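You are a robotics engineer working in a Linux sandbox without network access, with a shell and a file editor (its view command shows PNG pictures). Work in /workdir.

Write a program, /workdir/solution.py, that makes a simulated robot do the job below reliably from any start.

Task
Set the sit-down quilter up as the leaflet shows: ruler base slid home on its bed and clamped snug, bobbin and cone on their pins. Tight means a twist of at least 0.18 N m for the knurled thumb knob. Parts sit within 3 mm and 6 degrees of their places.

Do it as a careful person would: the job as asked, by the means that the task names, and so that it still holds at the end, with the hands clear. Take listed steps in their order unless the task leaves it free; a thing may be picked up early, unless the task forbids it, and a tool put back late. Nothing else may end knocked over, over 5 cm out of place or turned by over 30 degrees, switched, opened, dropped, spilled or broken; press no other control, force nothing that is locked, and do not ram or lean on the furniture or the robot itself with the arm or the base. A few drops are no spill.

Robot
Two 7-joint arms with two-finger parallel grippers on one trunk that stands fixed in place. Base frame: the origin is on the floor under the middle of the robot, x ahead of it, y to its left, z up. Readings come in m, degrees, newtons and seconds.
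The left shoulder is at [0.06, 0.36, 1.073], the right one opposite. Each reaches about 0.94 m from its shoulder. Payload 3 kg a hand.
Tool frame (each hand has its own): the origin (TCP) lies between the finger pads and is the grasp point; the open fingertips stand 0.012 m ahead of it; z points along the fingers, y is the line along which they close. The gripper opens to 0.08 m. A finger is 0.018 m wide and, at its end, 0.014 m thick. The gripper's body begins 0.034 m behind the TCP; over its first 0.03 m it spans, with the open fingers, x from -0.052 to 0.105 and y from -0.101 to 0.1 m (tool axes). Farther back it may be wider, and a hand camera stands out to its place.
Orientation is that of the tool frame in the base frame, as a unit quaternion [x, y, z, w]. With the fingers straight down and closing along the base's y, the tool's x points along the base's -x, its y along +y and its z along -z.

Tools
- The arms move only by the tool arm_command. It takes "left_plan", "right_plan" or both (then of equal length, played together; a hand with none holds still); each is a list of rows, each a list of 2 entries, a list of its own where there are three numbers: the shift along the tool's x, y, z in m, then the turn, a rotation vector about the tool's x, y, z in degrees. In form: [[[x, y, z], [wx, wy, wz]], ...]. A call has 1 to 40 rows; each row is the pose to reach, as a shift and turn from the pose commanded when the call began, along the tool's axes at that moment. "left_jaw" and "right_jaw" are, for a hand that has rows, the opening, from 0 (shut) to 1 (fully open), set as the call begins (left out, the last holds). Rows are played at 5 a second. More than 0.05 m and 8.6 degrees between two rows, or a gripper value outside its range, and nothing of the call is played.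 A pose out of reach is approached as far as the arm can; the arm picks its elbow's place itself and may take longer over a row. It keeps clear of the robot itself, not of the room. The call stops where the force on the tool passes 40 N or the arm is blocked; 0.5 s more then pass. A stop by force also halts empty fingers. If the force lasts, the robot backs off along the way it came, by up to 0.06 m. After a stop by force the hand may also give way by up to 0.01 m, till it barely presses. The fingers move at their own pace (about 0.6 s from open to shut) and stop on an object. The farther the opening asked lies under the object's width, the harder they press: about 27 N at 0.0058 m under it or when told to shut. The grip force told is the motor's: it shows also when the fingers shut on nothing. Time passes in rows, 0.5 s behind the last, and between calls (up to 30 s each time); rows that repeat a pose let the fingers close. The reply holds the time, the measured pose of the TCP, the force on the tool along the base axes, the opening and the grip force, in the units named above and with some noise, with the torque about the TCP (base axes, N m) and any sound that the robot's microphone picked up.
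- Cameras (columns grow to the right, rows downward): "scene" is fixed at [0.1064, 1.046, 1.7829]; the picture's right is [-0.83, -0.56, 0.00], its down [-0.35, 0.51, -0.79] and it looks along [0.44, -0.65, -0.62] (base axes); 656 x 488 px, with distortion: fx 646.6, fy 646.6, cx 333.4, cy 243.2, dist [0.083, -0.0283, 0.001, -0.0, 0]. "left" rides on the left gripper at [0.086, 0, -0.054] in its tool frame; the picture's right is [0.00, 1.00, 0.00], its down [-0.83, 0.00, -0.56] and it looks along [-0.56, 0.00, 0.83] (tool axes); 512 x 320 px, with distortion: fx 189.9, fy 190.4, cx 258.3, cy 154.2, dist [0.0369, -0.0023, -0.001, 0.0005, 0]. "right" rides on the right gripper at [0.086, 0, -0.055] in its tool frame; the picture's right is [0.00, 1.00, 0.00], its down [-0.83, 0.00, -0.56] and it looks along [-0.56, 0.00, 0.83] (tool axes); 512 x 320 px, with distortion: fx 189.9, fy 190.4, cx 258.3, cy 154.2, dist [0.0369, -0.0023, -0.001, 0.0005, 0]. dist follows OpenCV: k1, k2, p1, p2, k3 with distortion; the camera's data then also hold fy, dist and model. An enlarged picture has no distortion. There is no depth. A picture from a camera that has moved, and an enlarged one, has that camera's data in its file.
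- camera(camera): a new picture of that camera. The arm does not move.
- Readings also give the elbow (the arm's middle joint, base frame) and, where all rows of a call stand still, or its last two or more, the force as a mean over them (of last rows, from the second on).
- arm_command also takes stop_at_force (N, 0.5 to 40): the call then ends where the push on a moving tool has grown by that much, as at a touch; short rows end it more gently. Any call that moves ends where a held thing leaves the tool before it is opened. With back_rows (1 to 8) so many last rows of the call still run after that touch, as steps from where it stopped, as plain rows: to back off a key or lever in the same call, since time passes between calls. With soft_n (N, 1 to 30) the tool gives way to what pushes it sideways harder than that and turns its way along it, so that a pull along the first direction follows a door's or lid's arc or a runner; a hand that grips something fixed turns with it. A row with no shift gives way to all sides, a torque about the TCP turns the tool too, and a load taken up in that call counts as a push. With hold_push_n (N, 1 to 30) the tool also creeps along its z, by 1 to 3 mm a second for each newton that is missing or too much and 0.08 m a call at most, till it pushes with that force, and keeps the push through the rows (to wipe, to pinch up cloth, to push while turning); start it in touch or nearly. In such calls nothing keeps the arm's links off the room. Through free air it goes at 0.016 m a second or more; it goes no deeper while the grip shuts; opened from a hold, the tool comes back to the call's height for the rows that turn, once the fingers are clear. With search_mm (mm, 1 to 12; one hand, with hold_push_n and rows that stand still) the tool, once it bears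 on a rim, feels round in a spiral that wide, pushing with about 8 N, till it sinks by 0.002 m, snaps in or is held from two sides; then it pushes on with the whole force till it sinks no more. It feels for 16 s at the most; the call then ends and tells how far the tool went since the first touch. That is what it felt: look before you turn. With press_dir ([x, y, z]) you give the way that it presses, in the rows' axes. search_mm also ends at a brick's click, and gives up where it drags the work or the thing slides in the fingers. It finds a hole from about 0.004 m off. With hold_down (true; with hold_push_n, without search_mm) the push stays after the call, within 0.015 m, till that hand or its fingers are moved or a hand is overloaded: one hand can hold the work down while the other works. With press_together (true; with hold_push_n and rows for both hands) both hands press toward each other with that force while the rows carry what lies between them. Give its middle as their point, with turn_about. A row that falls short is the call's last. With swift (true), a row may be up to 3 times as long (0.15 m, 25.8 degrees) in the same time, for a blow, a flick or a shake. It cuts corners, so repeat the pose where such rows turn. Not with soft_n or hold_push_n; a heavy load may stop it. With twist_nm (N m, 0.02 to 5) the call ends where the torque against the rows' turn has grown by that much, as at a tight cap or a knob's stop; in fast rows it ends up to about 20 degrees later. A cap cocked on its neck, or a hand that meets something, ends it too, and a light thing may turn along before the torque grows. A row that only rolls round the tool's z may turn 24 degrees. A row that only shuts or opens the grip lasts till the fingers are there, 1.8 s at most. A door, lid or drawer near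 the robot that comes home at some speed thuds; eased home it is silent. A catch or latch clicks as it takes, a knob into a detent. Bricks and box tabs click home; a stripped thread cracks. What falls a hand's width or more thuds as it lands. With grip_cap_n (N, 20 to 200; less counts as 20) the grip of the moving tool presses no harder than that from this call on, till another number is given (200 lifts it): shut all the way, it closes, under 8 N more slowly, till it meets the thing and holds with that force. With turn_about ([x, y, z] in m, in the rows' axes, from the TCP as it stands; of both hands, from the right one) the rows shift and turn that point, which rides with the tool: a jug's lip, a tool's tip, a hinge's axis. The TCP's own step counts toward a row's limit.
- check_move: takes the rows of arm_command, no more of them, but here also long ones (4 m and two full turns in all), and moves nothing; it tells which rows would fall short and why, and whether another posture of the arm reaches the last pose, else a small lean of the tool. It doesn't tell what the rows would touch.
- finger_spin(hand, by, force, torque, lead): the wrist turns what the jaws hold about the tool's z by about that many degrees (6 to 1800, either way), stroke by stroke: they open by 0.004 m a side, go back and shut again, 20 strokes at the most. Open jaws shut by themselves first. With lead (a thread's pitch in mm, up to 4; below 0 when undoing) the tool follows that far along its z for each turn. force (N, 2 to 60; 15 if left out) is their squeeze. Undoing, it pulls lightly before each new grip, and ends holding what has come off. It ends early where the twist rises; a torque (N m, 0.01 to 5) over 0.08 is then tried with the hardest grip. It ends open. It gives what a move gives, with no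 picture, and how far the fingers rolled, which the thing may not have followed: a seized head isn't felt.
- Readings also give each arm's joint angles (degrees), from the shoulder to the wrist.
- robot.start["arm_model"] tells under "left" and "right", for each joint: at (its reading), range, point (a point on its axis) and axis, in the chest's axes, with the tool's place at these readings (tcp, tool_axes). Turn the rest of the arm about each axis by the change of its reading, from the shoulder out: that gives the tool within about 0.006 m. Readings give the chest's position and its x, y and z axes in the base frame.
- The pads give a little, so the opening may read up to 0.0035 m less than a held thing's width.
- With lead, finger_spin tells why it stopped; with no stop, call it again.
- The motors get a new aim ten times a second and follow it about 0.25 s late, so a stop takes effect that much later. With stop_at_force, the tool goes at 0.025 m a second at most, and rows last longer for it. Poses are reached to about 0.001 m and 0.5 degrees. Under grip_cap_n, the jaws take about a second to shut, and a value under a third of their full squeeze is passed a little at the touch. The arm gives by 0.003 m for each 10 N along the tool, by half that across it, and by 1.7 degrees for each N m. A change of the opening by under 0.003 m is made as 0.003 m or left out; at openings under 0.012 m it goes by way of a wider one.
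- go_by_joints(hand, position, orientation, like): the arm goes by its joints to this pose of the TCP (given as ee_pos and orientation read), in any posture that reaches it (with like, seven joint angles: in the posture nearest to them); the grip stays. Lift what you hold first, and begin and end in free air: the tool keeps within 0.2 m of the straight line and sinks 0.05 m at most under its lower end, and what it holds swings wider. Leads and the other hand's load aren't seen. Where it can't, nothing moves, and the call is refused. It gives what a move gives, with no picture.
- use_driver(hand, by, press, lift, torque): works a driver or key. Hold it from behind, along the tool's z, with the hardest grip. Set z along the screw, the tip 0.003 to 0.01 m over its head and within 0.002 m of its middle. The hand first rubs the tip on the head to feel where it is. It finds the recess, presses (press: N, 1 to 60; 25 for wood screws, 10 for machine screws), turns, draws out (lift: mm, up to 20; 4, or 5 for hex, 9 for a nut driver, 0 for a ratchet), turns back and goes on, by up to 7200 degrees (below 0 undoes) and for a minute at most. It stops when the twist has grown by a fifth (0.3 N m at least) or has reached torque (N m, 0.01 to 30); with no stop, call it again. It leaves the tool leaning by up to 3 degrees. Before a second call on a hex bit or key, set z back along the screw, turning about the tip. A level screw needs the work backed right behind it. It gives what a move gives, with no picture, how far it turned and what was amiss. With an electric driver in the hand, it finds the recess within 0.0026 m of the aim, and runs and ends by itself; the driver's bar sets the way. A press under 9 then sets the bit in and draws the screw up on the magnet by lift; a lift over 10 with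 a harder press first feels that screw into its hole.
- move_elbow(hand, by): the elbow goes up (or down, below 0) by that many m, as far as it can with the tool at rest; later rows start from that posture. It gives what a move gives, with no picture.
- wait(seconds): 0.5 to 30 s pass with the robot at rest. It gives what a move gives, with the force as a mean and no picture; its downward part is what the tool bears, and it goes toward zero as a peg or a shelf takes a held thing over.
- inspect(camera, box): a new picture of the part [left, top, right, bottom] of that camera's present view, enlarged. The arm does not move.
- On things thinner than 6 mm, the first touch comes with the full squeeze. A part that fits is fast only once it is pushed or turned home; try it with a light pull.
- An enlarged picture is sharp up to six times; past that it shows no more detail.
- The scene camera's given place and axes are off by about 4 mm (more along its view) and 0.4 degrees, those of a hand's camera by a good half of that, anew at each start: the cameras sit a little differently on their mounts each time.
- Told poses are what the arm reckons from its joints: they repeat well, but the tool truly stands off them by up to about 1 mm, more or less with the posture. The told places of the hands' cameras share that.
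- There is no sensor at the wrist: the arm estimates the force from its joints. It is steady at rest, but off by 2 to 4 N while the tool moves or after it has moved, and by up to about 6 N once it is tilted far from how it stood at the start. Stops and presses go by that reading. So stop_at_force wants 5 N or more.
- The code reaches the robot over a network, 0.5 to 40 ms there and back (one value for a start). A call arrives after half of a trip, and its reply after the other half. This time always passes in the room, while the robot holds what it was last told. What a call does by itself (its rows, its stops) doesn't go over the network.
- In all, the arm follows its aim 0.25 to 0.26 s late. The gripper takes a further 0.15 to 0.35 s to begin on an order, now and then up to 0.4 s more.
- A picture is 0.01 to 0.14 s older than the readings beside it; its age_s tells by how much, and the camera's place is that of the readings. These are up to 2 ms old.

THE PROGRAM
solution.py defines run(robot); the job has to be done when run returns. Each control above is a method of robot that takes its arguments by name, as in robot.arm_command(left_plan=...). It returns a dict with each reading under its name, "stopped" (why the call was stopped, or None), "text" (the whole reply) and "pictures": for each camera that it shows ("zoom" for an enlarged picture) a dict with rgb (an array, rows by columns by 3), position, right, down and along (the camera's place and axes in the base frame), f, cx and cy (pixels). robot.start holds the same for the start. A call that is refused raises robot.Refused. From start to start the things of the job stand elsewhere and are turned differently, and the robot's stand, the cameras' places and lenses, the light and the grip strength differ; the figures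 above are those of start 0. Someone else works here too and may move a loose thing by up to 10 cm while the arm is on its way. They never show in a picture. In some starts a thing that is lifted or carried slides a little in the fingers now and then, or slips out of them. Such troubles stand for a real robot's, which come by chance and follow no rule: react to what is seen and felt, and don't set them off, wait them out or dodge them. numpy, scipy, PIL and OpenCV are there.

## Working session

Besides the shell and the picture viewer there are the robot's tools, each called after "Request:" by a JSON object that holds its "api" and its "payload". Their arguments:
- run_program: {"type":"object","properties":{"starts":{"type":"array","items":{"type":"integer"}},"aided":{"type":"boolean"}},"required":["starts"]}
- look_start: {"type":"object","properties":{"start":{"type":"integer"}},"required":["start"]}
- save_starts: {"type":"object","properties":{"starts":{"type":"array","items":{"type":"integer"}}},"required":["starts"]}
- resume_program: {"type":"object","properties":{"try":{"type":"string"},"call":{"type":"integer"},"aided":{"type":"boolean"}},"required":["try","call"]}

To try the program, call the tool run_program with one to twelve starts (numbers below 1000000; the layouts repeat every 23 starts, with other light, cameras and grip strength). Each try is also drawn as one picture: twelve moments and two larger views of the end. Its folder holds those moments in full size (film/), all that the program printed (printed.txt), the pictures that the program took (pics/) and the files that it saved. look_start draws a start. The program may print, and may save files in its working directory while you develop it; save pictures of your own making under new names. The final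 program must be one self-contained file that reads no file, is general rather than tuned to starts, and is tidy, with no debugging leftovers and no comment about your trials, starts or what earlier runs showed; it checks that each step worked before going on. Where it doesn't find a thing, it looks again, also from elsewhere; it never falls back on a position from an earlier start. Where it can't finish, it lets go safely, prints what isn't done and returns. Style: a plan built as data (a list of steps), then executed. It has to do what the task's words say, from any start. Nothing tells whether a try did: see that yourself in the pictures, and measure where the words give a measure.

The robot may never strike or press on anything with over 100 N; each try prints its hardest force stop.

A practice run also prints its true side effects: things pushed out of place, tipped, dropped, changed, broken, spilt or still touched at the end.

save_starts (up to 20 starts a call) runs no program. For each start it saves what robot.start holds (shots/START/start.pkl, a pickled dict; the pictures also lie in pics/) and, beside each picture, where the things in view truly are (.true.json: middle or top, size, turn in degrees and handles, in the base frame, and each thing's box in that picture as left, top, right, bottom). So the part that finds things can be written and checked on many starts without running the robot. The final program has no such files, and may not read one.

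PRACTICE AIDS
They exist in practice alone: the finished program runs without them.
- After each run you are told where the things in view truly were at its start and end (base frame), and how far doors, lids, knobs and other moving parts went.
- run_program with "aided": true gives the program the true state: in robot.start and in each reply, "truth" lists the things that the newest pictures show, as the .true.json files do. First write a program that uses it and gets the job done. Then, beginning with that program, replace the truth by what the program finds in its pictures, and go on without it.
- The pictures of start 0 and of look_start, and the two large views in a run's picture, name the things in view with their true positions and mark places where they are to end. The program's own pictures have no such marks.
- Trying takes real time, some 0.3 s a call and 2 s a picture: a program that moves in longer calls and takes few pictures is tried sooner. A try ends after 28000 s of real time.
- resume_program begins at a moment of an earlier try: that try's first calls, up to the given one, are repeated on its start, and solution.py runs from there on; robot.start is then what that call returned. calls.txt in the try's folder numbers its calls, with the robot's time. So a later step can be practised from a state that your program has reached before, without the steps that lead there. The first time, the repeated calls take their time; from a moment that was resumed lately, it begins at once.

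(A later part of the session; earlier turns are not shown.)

View /workdir/runs/067_start117/film.png

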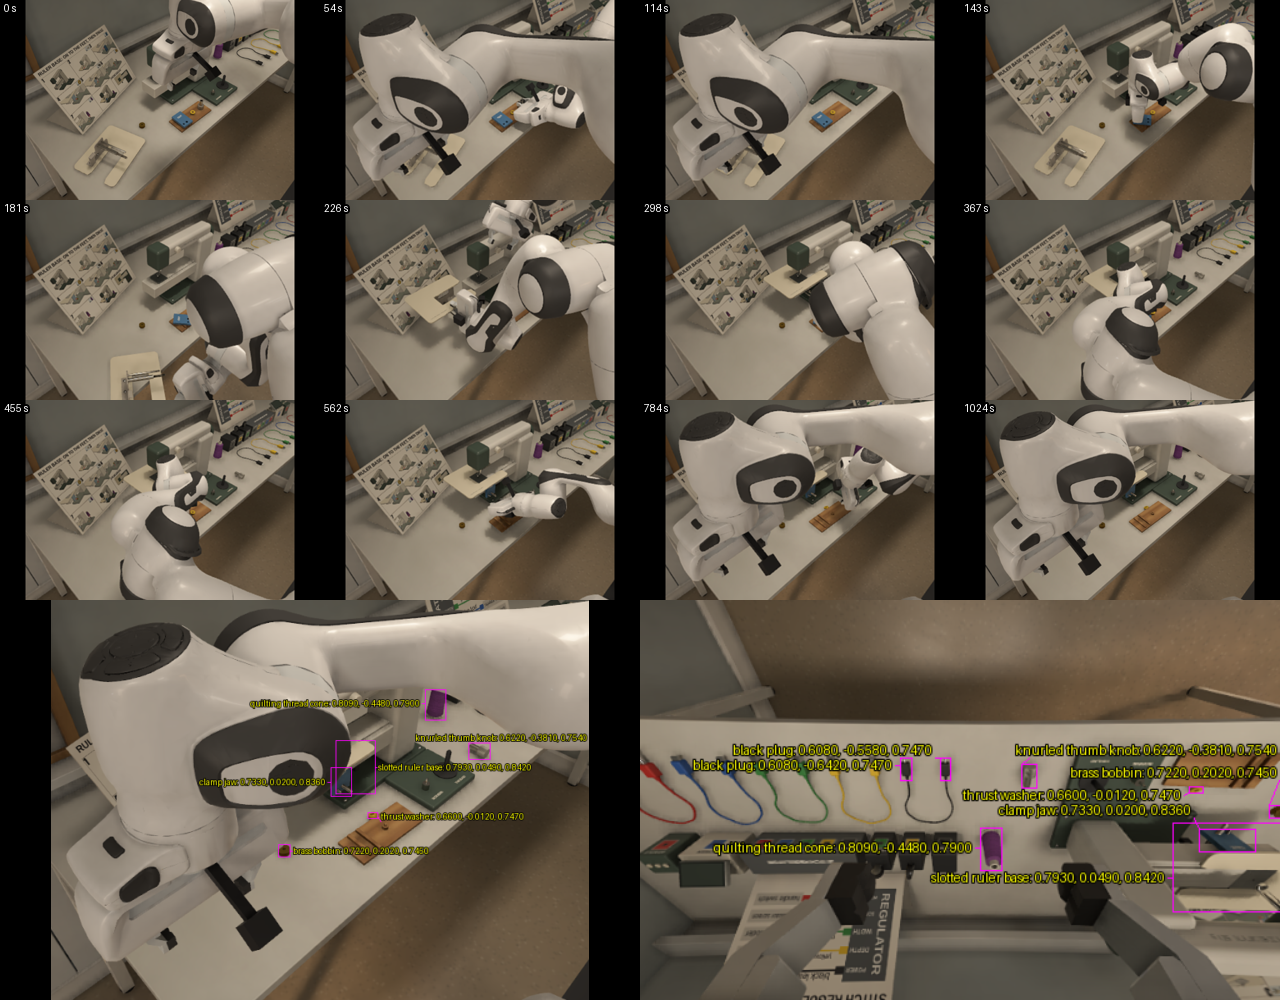

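View /workdir/runs/067_start118/film.png

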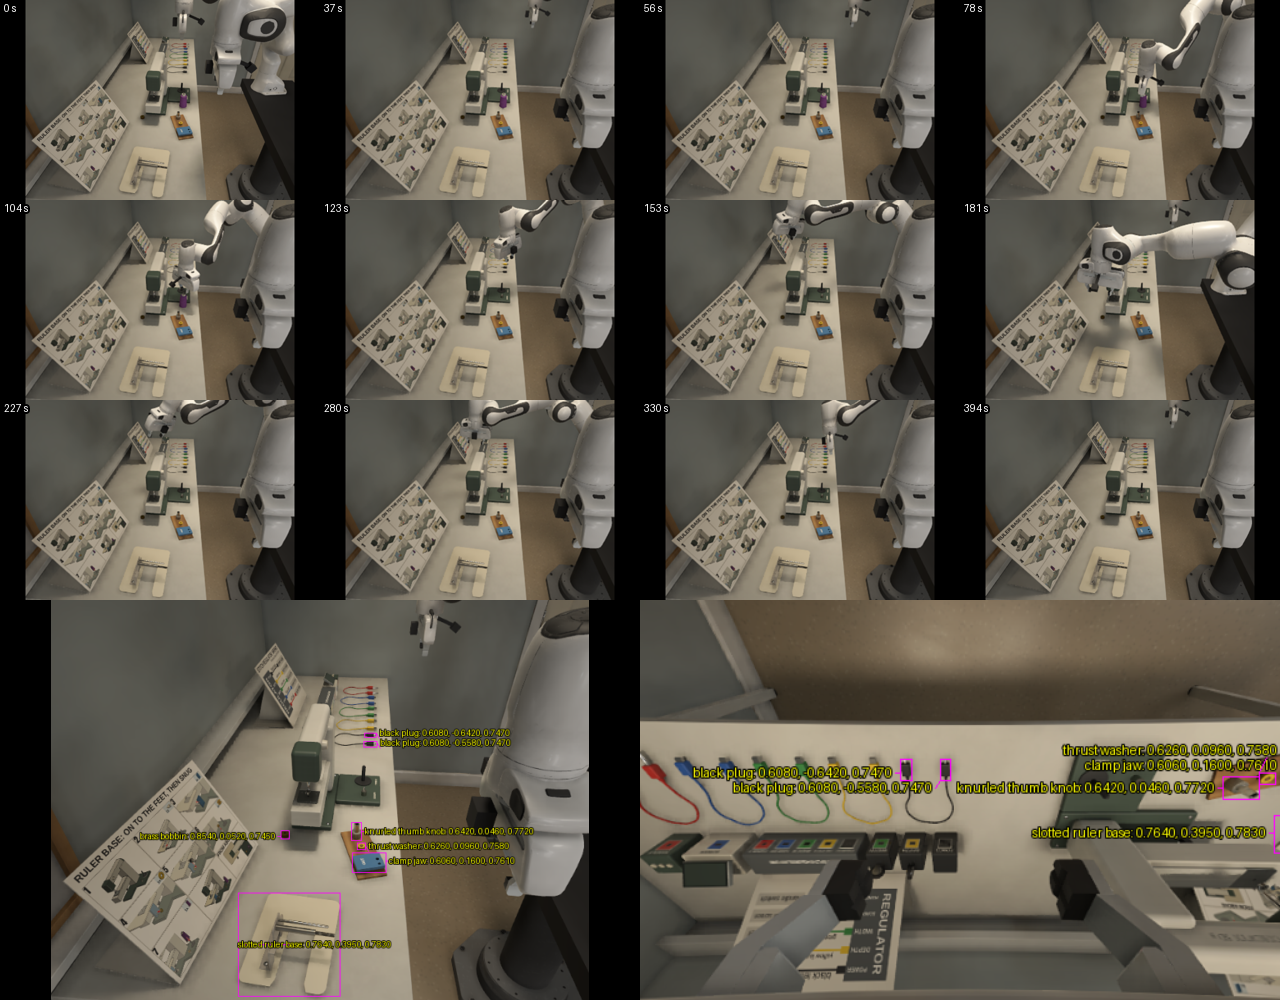

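```bash
cd /workdir/dev; cat h_handle.py
```

```text
# ---------------------------------------------------------------- taking and setting down

class Grip:
    """Where the tool stands in a part's frame, how wide the part is there and how little the grip is liked."""

    def __init__(self, pose, width, cost=0.0):
        self.pose, self.width, self.cost = pose, width, cost
        self.opening = max(width + 0.011, 0.03)


def from_above(width, tips, tilt, at=(0, 0), yaw=0, cost=0.0):
    """A grip whose fingertips go down to the given height; a positive tilt raises the camera."""
    tool = turn(Z, yaw) @ DOWN @ turn(Y, tilt)
    anchor = apply(tool, (-0.006 * np.sin(np.radians(2 * tilt)), 0, 0.012))
    lowest = apply(tool, [(x, 0, 0.012) for x in (-0.009, 0.009)])[:, 2].min()
    return Grip(moved(tool, (at[0] - anchor[0], at[1] - anchor[1], tips - lowest)), width, cost + abs(tilt) / 200)


def across(width, height, tilt, short=0.003, cost=0.0):
    """A grip on a turned part at a height of its axis, with the TCP short of the axis."""
    return Grip(shift(z=height) @ DOWN @ turn(Y, tilt) @ shift(z=-short), width, cost)


class Goal:
    """A pose for a part.

    lead is the way back from it to where its approach begins, near names the things that it is fitted to,
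    and twist is how far it must be possible to turn it there about its axis.
    """

    def __init__(self, pose, lead=0.015 * Z, near=(), twist=0, cost=0.0):
        self.pose, self.lead, self.near, self.twist, self.cost = pose, lead, near, twist, cost

    def path(self, pose, grip):
        at = pose @ grip.pose
        twisted = [pose @ turn(Z, k * self.twist) @ grip.pose for k in (-1, 1, 0) if self.twist]
        return [moved(at, self.lead), at, *twisted, at @ shift(z=-0.04)]


TILTS = (0, 15, -15, 30, -28, 45, -45, 60)
CARRY_GRIPS = {
    BOBBIN: [from_above(0.025, 0.0012, tilt) for tilt in TILTS + (66,)],
    WASHER: [from_above(0.0218, 0.0008, tilt) for tilt in TILTS + (66,)],
    KNOB: [from_above(0.015, KNOB_HEAD + 0.008, tilt) for tilt in TILTS] + [
        across(0.015, 0.037, 70, 0.002), across(0.028, 0.01, 90), across(0.028, 0.01, -90)],
    CONE: [from_above(0.0216, 0.0885, tilt) for tilt in TILTS] + [
        across(0.041, 0.06, tilt, cost=0.5) for tilt in (65, 90, -65, -90)],
    JAW: [from_above(0.052, 0.0012 - JAW_THICK, tilt, (0, y), yaw, abs(y) * 5)
          for tilt in TILTS[:6] for yaw in (90, -90) for y in (0, -0.02, 0.02)]}
CARRY_GRIPS[JAW] += [from_above(0.052, 0.001 - JAW_THICK, tilt, (0, 0.018), 90, 0.05) for tilt in (45, 52)]
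CARRY_GRIPS[JAW] += [Grip(JAW_FLIP @ grip.pose, grip.width, grip.cost) for grip in CARRY_GRIPS[JAW]]
FINGERS_DOWN = [from_above(0, 0, tilt).pose for tilt in (0, 25, -28, 40, 48, 54, 58)]
# The openings, rolls and tilts with which the fingers press on a part: one of them on a round part, both on the jaw.
ONE_FINGER = [(0.04, (-8, 8, -12, 12), (25, -28, 40, 48, 54, 58)), (WIDE_OPEN, (-18, 18), (58, 62, 64, 66))]
PRESSES = {BOBBIN: ONE_FINGER, WASHER: ONE_FINGER, JAW: [(0, (0,), (0, 25, -28, 40, 48, 54))]}
# How far a hand may step aside and back to see past what it holds.
SIDESTEPS = (0.05, 0.015), (0.035, 0.03), (0.03, 0.06), (0.03, 0.09), (0.015, 0.01), (0.02, 0.12), (0, 0)
Move = collections.namedtuple("Move", "cost hand grip postures pick put")


def spins(part, pose):
    """The poses in which a part looks the same."""
    if not part.turned:
        return [pose]
    return [pose @ twin @ turn(Z, yaw) for twin in UPRIGHT + part.twins for yaw in range(0, 360, 15)]


def on_edge(part, pose):
    """Whether a flat part stands on its edge, so that a push high on its face lays it down."""
    return part in PRESSES and abs(pose[2, 2]) < 0.4


class Handler(Bench):
    """Picks parts up, keeps track of how they sit in the fingers, and sets them down."""

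    def roomy(self, paths, cost, *surroundings):
        """Those of the paths that leave the hand room, as (cost, path)."""
        rooms = self.room.hand_room([path[1] for path in paths], *surroundings)
        kept = np.flatnonzero(rooms > 0.003)
        if len(kept):
            rooms[kept] = self.room.hand_room([along(paths[i]) for i in kept], *surroundings).min(1)
        return [(cost + max(1 - room / 0.014, 0) + self.is_barred(path[1]), path)
                for path, room in zip(paths, rooms) if room > 0.003]

    def is_barred(self, tool):
        """Whether a hand has been of no avail at nearly this pose."""
        return any(np.less(apart(tool, other), (0.006, 10)).all() for other in self.barred)

    def pick_paths(self, part, grip):
        """Ways in, along the fingers or from straight above, each with the lift that follows."""
        found, floor = [], underside(part, self.poses[part])
        for upright in (0, 1):
            paths = []
            for pose in spins(part, self.poses[part]):
                at = pose @ grip.pose
                back = Z if upright else -at[:3, 2]
                paths.append([moved(at, 0.07 * back), at, moved(at, 0.016 * Z)])
            found += self.roomy(paths, 0.15 * upright, grip.opening, (part.name,), floor, ("risers",))
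        return found

    def put_paths(self, part, grip, goals):
        found = []
        for goal in goals:
            paths = [goal.path(pose, grip) for pose in spins(part, goal.pose)]
            floor = underside(part, goal.pose) if goal.lead[2] > 0.01 else TABLE
            found += self.roomy(paths, goal.cost, grip.width + 0.012, (part.name,), floor, goal.near)
        return found

    def rating(self, hand, path):
        """How well a hand can follow a path; kept in mind until something is moved."""
        key = hand, np.array([self.poses[BASE], *path]).tobytes()
        if key not in self.ratings:
            self.ratings[key] = hand.posture_for(path)[0]
        return self.ratings[key]

    def plan(self, part, grips, goals, hands=None):
        """The cheapest move that brings a part to one of the goals, or None."""
        queue, tolls, moves, tries = [], {}, [], 0
        for grip in grips:
            picks = self.pick_paths(part, grip)
            puts = self.put_paths(part, grip, goals) if picks else []
            for hand in (hands or self.hands) if puts else ():
                costs, turns, shoulder = [], [], hand.kin.shoulder[1, 3]
                for paths in (picks, puts):
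                    costs.append(vec(*(cost + abs(path[1][1, 3] - shoulder) / 4 for cost, path in paths)))
                    turns.append(np.array([path[1][:3, :3].ravel() for _, path in paths]))
                turning = np.arccos(np.clip((turns[0] @ turns[1].T - 1) / 2, -1, 1))
                totals = (grip.cost + np.add.outer(*costs) + turning / 5).ravel().tolist()
                for cost, ((_, pick), (_, put)) in zip(totals, itertools.product(picks, puts)):
                    queue.append((cost, len(queue), 0, hand, grip, pick, put))
        heapq.heapify(queue)
        while queue and tries < (6 if moves else 16):
            cost, number, checked, hand, grip, pick, put = heapq.heappop(queue)
            if moves and cost + 0.7 * apart(pick[1], put[1])[0] + 0.15 > moves[0].cost:
                break
            if checked < 2:
                path = (pick, put)[checked]
                if (hand, id(path)) not in tolls:
                    tolls[hand, id(path)] = 1 - self.rating(hand, path)
                if tolls[hand, id(path)] < 0.8:
                    heapq.heappush(queue, (cost + tolls[hand, id(path)], number, checked + 1, hand, grip, pick, put))
                continue
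            tries += 1
            load = apply(inv(grip.pose), part.corners)
            for toll, way in self.room.ways(pick[-1], put[0], grip.width, load, (part.name,)):
                postures = hand.postures_along(way[1:], put, pick)
                if postures is not None:
                    moves = sorted(moves + [Move(cost + toll, hand, grip, postures, pick, put)], key=lambda m: m.cost)
                    break
        if moves: print("plan", part.name, moves[0].hand.side, round(moves[0].cost, 2), tries, np.round([moves[0].pick[1][:3, 2], moves[0].put[1][:3, 2]], 2).tolist())  # dev
        return moves[0] if moves else None

    def close_in(self, hand, part, grip, lead):
        """Approaches a part while watching it; tells whether it still lies where it was seen."""
        views = []
        for share_of_way in (1, 0.45):
            pose = self.poses[part]
            if views:
                hand.go(moved(pose @ grip.pose, share_of_way * lead), step=0.02)
            views.append(hand.look(part.centre(pose), 1.3 * part.radius + 0.012))
            pose, share = fit(part.features, pose, views, level(0.006, 0.001, 4), 0.006, self.hiders(part.name))
            certainty = evidence(part.features, pose, views[-1:], 0.0015, self.hiders(part.name))
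            print("  close", part.name, round(share, 2), round(certainty, 2), pose[:3, 3] - self.poses[part][:3, 3])  # dev
            if share < (0.35 if part in self.doubted and certainty > 0.35 else 0.52):
                self.doubted.add(part)
                return False
            upright = part.turned and abs(pose[2, 2]) > 0.9
            self.note(part, frame(self.poses[part][:3, :3], pose[:3, 3]) if upright else pose)
        return True

    def look_again(self, hand, part):
        self.forget(part)
        if not self.search(part, [hand.look(part.centre(self.poses[part]), part.radius + 0.11)], hand):
            self.find(part)

    def bring(self, part, move):
        """Picks a part up and carries it to where its approach begins; if it is gone, finds it again and says no."""
        _, hand, grip, postures, pick, put = move
        self.note(part, pick[1] @ inv(grip.pose))
        self.stand_by(hand.other)
        hand.travel(pick, grip.opening, postures[0])
        if self.close_in(hand, part, grip, pick[0][:3, 3] - pick[1][:3, 3]) and self.grasp(hand, part, grip):
            hand.go(moved(hand.aim, pick[2][:3, 3] - pick[1][:3, 3]), step=0.008)
            self.check_hold(hand)
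            hand.carry(put)
            self.check_hold(hand)
            return True
        hand.go(pick[0], opening=grip.opening)
        self.look_again(hand, part)
        return False

    def relocate(self, part, grips, goals, hands=None):
        """Sets a part down at one of the goals; tells whether a hand could."""
        for _ in range(4):
            move = self.plan(part, grips, goals, hands)
            if not move:
                return False
            if self.bring(part, move):
                pose = move.put[1] @ inv(move.grip.pose)
                self.put_down(move.hand, pose)
                if part is BASE:
                    move.hand.go(moved(move.hand.aim, 0.11 * Z))
                if part is BASE or not self.seen_at(move.hand, part, pose):
                    self.look_again(move.hand, part)
                return True
        raise Trouble(f"the {part.name} could not be gripped")

    def within_grasp(self, part, count=1):
        """Whether the part can easily be picked up where it lies, in so many ways."""
        ways = (path for grip in CARRY_GRIPS[part] for cost, path in self.pick_paths(part, grip)
                if any(self.rating(hand, path) > 0.25 + cost / 4 for hand in self.hands))
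        return len(list(itertools.islice(ways, count))) == count

    def presses(self, part):
        """Tool poses, listed by the opening, that press on the middle of a flat part, which then follows the hand."""
        pose = self.poses[part]
        if part not in PRESSES or abs(pose[2, 2]) < (0.99 if part.turned else 0.93):
            return {}
        middle = shift(*part.centre(pose) + (part.blocks[0].half[2] - 0.003) * Z)
        yaws = range(0, 360, 3 if part.turned else 20)
        return {opening: [middle @ turn(Z, yaw) @ turn(X, roll) @ shift(y=(opening / 2 + 0.011) * np.sign(roll))
                          @ from_above(0, 0, tilt).pose for roll in rolls for tilt in tilts for yaw in yaws]
                for opening, rolls, tilts in PRESSES[part]}

    def pushes(self, part, heading):
        """Tool poses with the shut fingers just behind a part that is to be pushed along a heading."""
        pose, way = self.poses[part], turn(Z, heading)[:3, 0]
        blocks, bottom = [block.at(pose) for block in part.blocks], underside(part, pose)
        top = min(max(block.top for block in blocks), bottom + 0.03)
        heights = {bottom + 0.0015, max(top - 0.0035, bottom + 0.0015), (bottom + top) / 2}
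        tools = np.array([shift(*part.centre(pose)[:2], height) @ turn(Z, heading + side + askew) @ tool
                          for askew in (0, -7, 7, -14, 14) for side in (0, 90, 180, 270) for tool in FINGERS_DOWN
                          for height in ([top - 0.006] if on_edge(part, pose) else heights)])
        fingers, backs = np.array([ball for ball in hand_balls(0) if ball[2] > -0.03]), np.arange(0, 0.08, 0.002)
        balls = placed(tools, fingers) - backs[:, None, None, None] * way
        gaps = (np.min([block.distance(balls) for block in blocks], 0) - fingers[:, 3]).min(-1).T
        return [moved(tool, -(backs[gap < 0.003].max() + 0.002) * way)
                for tool, gap in zip(tools, gaps) if gap.min() < 0]

    def reachable(self, part, choices):
        """The roomiest of some tool poses, listed by the opening, that a hand can take, as (hand, opening, pose)."""
        floor, ranked = underside(part, self.poses[part]), []
        for opening, tools in choices.items():
            rooms = self.room.hand_room(tools, opening, (part.name,), floor) if tools else []
            ranked += [(self.is_barred(tool) - min(room, 0.014), opening, tool)
                       for room, tool in zip(rooms, tools) if room > 0.002]
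        takes = ((hand, opening, tool) for _, opening, tool in sorted(ranked, key=by_score) for hand in self.hands
                 if len(hand.kin.solutions(tool, 15.0)) and hand.posture_for([tool])[0] > 0.2)
        return list(itertools.islice(takes, 12))

    def shoves(self, part):
        """Ways along the table that nothing bars, short ones first, as (heading, shift, the pose that it leads to)."""
        pose = self.poses[part]
        flat = shift(*part.centre(pose)) if on_edge(part, pose) else levelled(part, pose)
        for length, heading in itertools.product((0.04, 0.08, 0.12, 0.16, 0.2), range(0, 360, 15)):
            way = length * turn(Z, heading)[:3, 0]
            track = part.centre(pose) + np.linspace(0, 1, 20)[:, None, None] * way
            room = self.room.clearance(track, part.radius, (part.name, "table"), underside(part, pose) + 0.002)
            end = moved(flat, way + (TABLE - underside(part, flat)) * Z)
            sideways = abs(pose[2, 2]) < 0.4 and abs(pose[:3, 2] @ way) < 0.7 * length
            on_table = track[-1, 0, 0] > self.room.table_front + 0.05
            if (room.min() >= min(room[0] - 0.001, 0.004) and on_table and not sideways
                    and self.room.clearance(apply(end, part.corners), 0, (part.name, "table")) > 0.005):
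                yield heading, way, end

    def shove_options(self, part):
        """Means to shove a part, the surest first, as (hands with tool poses, shift, the pose that it leads to)."""
        shoves = list(self.shoves(part))
        presses = self.reachable(part, self.presses(part))
        pushes = functools.cache(lambda heading: self.reachable(part, {0: self.pushes(part, heading)}))
        yield from ((presses, way, end) for _, way, end in shoves)
        yield from ((pushes(heading), way, end) for heading, way, end in shoves)

    def shove_paths(self, part, takes, way, least):
        """Paths along a way that leave the hand the least room or more, as (rating, hand, opening, path)."""
        floor = underside(part, self.poses[part])
        for hand, opening, at in takes:
            for back in (-at[:3, 2], Z, unit(unit(way) + 0.3 * Z)):
                path = [moved(at, 0.06 * back + 0.008 * Z), moved(at, 0.008 * Z), at, moved(at, way),
                        moved(at, way + 0.005 * Z) @ shift(z=-0.04)]
                room = self.room.hand_room(along(along(path)), opening, (part.name,), floor).min()
                way_in = along(along(path[:2]))
                if room > least and self.room.hand_room(way_in, opening, (), floor).min() > least - 0.002:
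                    rating = hand.posture_for(path)[0]
                    if rating > 0.15:
                        yield min(room / 0.012, rating), hand, opening, path

    def best_shove(self, part, least):
        """A hand, its opening and a path to draw or push a part along to where it is easily picked up, or None."""
        pose = self.poses[part]
        for takes, way, end in self.shove_options(part):
            options = list(itertools.islice(self.shove_paths(part, takes, way, least), 8))
            self.note(part, end)
            helps = options and self.within_grasp(part, 6)
            self.note(part, pose)
            if helps:
                print("drag", part.name, [(o[1].side, o[2], round(float(o[0]), 2)) for o in [max(options, key=by_score)]], np.round(way, 2), least)  # dev
                return max(options, key=by_score)[1:]
        return None

    def shove(self, part):
        """Draws or pushes a part to where it is easily picked up; tells whether a hand could try."""
        found, planned = self.best_shove(part, 0.002) or self.best_shove(part, -0.001), self.poses[part]
        if not found:
            return False
        hand, opening, path = found
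        self.stand_by(hand.other)
        hand.travel(path, opening)
        if self.close_in(hand, part, Grip(inv(planned) @ path[2], 0), path[0][:3, 3] - path[2][:3, 3]):
            start, near, at, end, away = (self.poses[part] @ inv(planned) @ pose for pose in path)
            self.barred.append(at)
            if hand.slide(near, step=0.006, stop_at_force=16) or hand.slide(at, step=0.002, stop_at_force=26):
                hand.go(near, start, step=0.012)
            else:
                hand.slide(end, step=0.005, stop_at_force=15)
                self.poses[part] = hand.aim @ inv(at) @ self.poses[part]
                hand.go(hand.aim @ inv(end) @ away, step=0.012)
        self.look_again(hand, part)
        return True

    def grasp(self, hand, part, grip):
        goal = self.poses[part] @ grip.pose
        if hand.slide(goal, step=0.008, stop_at_force=12):
            self.barred.append(goal)
            return False
        hand.settle(goal)
        hand.fingers(0)
        if not -0.004 < hand.gap - grip.width < 0.0015:
            hand.fingers(grip.opening)
            return False
        seat = inv(hand.pose) @ self.poses[part]
        hand.part, hand.width, hand.trail = part, hand.gap, []
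        hand.seat = moved(seat, Y * (inv(grip.pose)[1, 3] - seat[1, 3]))
        self.forget(part)
        return True

    def check_hold(self, hand):
        """Looks at how the part sits between the fingers and takes note of any slip."""
        part, pose = hand.part, hand.load
        if not hand.holding:
            raise Trouble(f"the {part.name} has left the fingers")
        if part is BASE:
            return
        view = hand.look(part.centre(pose), 1.3 * part.radius + 0.008)
        features, tool = part.features + part.marks, hand.pose
        kept, share = fit(features, pose, [view], vec(0.0002, 0.0002, 0.0002, 0.2, 0.2, 0.2), 0.001, about=tool)
        slid, slid_share = fit(features, pose, [view], vec(0.002, 0.0003, 0.002, 0.5, 4, 0.5), 0.005, about=tool)
        print("  hold", part.name, *[f"{s:.2f} {np.round((apply(inv(tool), part.centre(p)) - part.centre(hand.seat)) * 1000, 1)} {np.round(rotation_to(hand.seat, inv(tool) @ p) @ hand.seat[:3, :3].T, 1)}" for s, p in ((share, kept), (slid_share, slid))])  # dev
        hand.seat = inv(tool) @ (slid if slid_share > share + 0.15 else kept)

    def sight(self, hand, features, pose, points, *skip, rise=0.0058):
        """The pose of something as the hand, in its present posture, sees it from both sides and past what it holds."""
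        start, views, points = hand.aim, [], apply(pose, points)
        hiders = self.hiders(*skip)
        for side in (-1, 1):
            for aside, back in SIDESTEPS:
                station = start @ shift(0, side * aside, -back)
                load = [block.at(station @ hand.seat) for block in hand.part.blocks] if hand.part else []
                eye = apply(station, hand.mount[:3, 3])
                hidden = any(block.hides(eye, points).any() for block in load + hiders)
                if not hidden and hand.just_ahead([station], 0.15, 0.015):
                    hand.go(station, step=0.02)
                    views.append(hand.look(points.mean(0), 0.022 + norm(points[0] - points[-1]) / 2))
                    views[-1].hiders += load
                    hand.go(start, step=0.02)
                    break
        seen, share = pinpoint(features, pose, views, hiders, rise)
        print("  sight", len(views), round(share, 2), np.round((apply(seen @ inv(pose), points[0]) - points[0]) * 1000, 1), np.round(rotation_to(pose, seen), 2))  # dev
        return seen if share > 0.45 else pose

    def release(self, hand, pose):
        """Lets go of the held part at a pose and draws the hand back."""
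        hand.fingers(hand.width + 0.012)
        self.note(hand.part, pose)
        hand.part = None
        hand.slide(hand.aim @ shift(z=-0.04), step=0.012)

    def put_down(self, hand, pose):
        """Lowers the held part on to its support and lets it go."""
        goal = pose @ inv(hand.seat)
        if not hand.slide(moved(goal, 0.007 * Z), step=0.006, stop_at_force=18):
            hand.slide(moved(goal, -0.001 * Z), step=0.0012, stop_at_force=15 if hand.part is BASE else 8)
        self.release(hand, pose)

    def seen_at(self, hand, part, pose):
        """Whether a part is seen at a pose, from where the hand stands or from the front."""
        point, hiders = part.centre(pose), self.hiders(part.name)
        eyes = [point + self.machine[:3, :3] @ (-0.13, y, z) for z in (0.1, 0.16) for y in (0, 0.06, -0.06)]
        for again in (False, True):
            if not again or self.face(hand, point, eyes):
                view = hand.look(point, 1.3 * part.radius + 0.012)
                seen, share = fit(part.features, pose, [view], level(0.002, 0.001, 4, 4), 0.005, hiders)
                certainty = likeness(part, seen, view, 0.0015, hiders)
                print("  confirm", part.name, round(share, 2), round(certainty, 2), np.round((part.centre(seen) - point) * 1000, 1), np.round(rotation_to(pose, seen), 1))  # dev
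                if share * certainty > 0.28 and norm(part.centre(seen) - point) < 0.006:
                    return True
        return False

    def confirm(self, hand, part, pose):
        if not self.seen_at(hand, part, pose):
            self.forget(part)
            raise Trouble(f"the {part.name} is not seen in its place")

    def recover(self):
        """Empties the hands after a mishap: what they still hold goes back the way it came."""
        for hand in self.hands:
            if hand.holding:
                while hand.trail:
                    *rest, joints = hand.trail
                    hand.hop_along([joints])
                    hand.trail = rest
                self.put_down(hand, self.poses[hand.part])
            lost, hand.part = hand.part, None
            if lost:
                self.poses[lost] = shift(*lost.centre(hand.load)[:2], TABLE) @ lost.stances[0][0]
                hand.fingers(hand.width + 0.012)
            back = hand.aim @ shift(z=-0.04)
            here, there = self.room.hand_room([hand.aim, back], hand.gap)
            if there > min(here, 0.01) and (lost or here < 0.01):
                hand.slide(back, step=0.01, stop_at_force=15)
```

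```bash
cd /workdir/runs; sed -n 14,110p 067_start118/calls.txt | awk '{printf "%s:%s:%s ", $1,$2,$4}'; echo; ls 067_start118/pics | grep png | head -70 | tr '\n' ' '; cat /workdir/dev/mont.py; cat /workdir/dev/pic.py
```

```text
14:18.7:arm_command 15:21.1:arm_command 16:21.1:inspect 17:21.1:inspect 18:21.5:inspect 19:21.7:inspect 20:22.0:inspect 21:22.3:inspect 22:22.5:inspect 23:25.2:go_by_joints 24:27.1:arm_command 25:29.5:go_by_joints 26:31.4:arm_command 27:31.4:inspect 28:31.4:inspect 29:31.8:inspect 30:32.1:inspect 31:32.3:inspect 32:32.5:inspect 33:32.6:inspect 34:35.1:go_by_joints 35:37.0:arm_command 36:39.6:go_by_joints 37:41.3:go_by_joints 38:43.2:arm_command 39:43.2:inspect 40:43.3:inspect 41:43.6:inspect 42:48.6:go_by_joints 43:51.1:go_by_joints 44:53.0:arm_command 45:55.6:arm_command 46:57.0:go_by_joints 47:59.2:go_by_joints 48:61.1:arm_command 49:61.1:inspect 50:62.5:arm_command 51:62.5:inspect 52:64.9:arm_command 53:67.0:arm_command 54:68.2:arm_command 55:70.3:arm_command 56:72.9:arm_command 57:74.5:arm_command 58:74.5:inspect 59:74.5:inspect 60:74.6:inspect 61:75.0:inspect 62:75.3:inspect 63:75.6:inspect 64:75.8:inspect 65:76.0:inspect 66:76.3:inspect 67:77.9:go_by_joints 68:79.1:go_by_joints 69:80.3:arm_command 70:80.3:inspect 71:81.8:go_by_joints 72:83.2:go_by_joints 73:84.3:arm_command 74:84.4:inspect 75:92.7:arm_command 76:93.9:go_by_joints 77:95.5:go_by_joints 78:97.2:go_by_joints 79:98.8:go_by_joints 80:100.5:go_by_joints 81:101.5:go_by_joints 82:102.7:arm_command 83:102.7:inspect 84:104.1:arm_command 85:104.1:inspect 86:106.4:arm_command 87:108.6:arm_command 88:110.1:arm_command 89:110.1:inspect 90:111.2:go_by_joints 91:112.1:go_by_joints 92:113.0:go_by_joints 93:114.3:go_by_joints 94:116.4:arm_command 95:118.9:arm_command 96:120.1:go_by_joints 97:121.7:go_by_joints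 98:123.3:go_by_joints 99:124.9:go_by_joints 100:126.5:go_by_joints 101:128.1:go_by_joints 102:129.8:arm_command 103:129.8:inspect 104:129.9:inspect 105:129.9:inspect 106:130.3:inspect 107:130.4:inspect 108:130.7:inspect 109:130.9:inspect 110:131.2:inspect 
000_left.png 000_right.png 000_scene.png 002_zoom.png 003_zoom.png 005_zoom.png 006_zoom.png 007_zoom.png 008_zoom.png 009_zoom.png 010_zoom.png 011_zoom.png 012_zoom.png 017_zoom.png 018_zoom.png 019_zoom.png 020_zoom.png 021_zoom.png 022_zoom.png 023_zoom.png 030_zoom.png 031_zoom.png 032_zoom.png 033_zoom.png 034_zoom.png 035_zoom.png 036_zoom.png 044_zoom.png 045_zoom.png 046_zoom.png 057_zoom.png 059_zoom.png 068_zoom.png 069_zoom.png 070_zoom.png 071_zoom.png 072_zoom.png 073_zoom.png 074_zoom.png 075_zoom.png 076_zoom.png 081_zoom.png 086_zoom.png 097_zoom.png 100_zoom.png 105_zoom.png 122_zoom.png 123_zoom.png 124_zoom.png 125_zoom.png 126_zoom.png 127_zoom.png 128_zoom.png 129_zoom.png 130_zoom.png 134_zoom.png 135_zoom.png 136_zoom.png 137_zoom.png 138_zoom.png 139_zoom.png 140_zoom.png 141_zoom.png 142_zoom.png 151_zoom.png 152_zoom.png 153_zoom.png 154_zoom.png 155_zoom.png 156_zoom.png import sys
from PIL import Image, ImageDraw
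out,cols,*fs=sys.argv[1:]
rot=False
if cols.endswith('r'): rot=True; cols=cols[:-1]
cols=int(cols)
ims=[Image.open(f).convert('RGB') for f in fs]
if rot: ims=[i.rotate(180) for i in ims]
w=max(i.width for i in ims);h=max(i.height for i in ims)
M=Image.new('RGB',(w*cols,h*((len(ims)+cols-1)//cols)))
for k,i in enumerate(ims):
    ImageDraw.Draw(i).text((2,2),fs[k].split('/')[-1][:-4],fill=(255,255,0))
    M.paste(i,(w*(k%cols),h*(k//cols)))
M.save(out)
import sys,glob,devlib as D,cv2
d=glob.glob('/workdir/runs/'+sys.argv[1]+'*')[0]; L=D.readlog(d); want=[]
for a in sys.argv[3:]:
    if '-' in a: i,j=map(int,a.split('-')); want+=[k for k in range(i,min(j+1,len(L))) if L[k][0]=='inspect']
    else: want.append(int(a))
z=[L[i][2]['pictures']['zoom']['rgb'] for i in want]; z=[p if p.shape[1]==512 else cv2.resize(p,(512,320),interpolation=cv2.INTER_AREA) for p in z]
print(want); D.show(z,int(sys.argv[2]))
```

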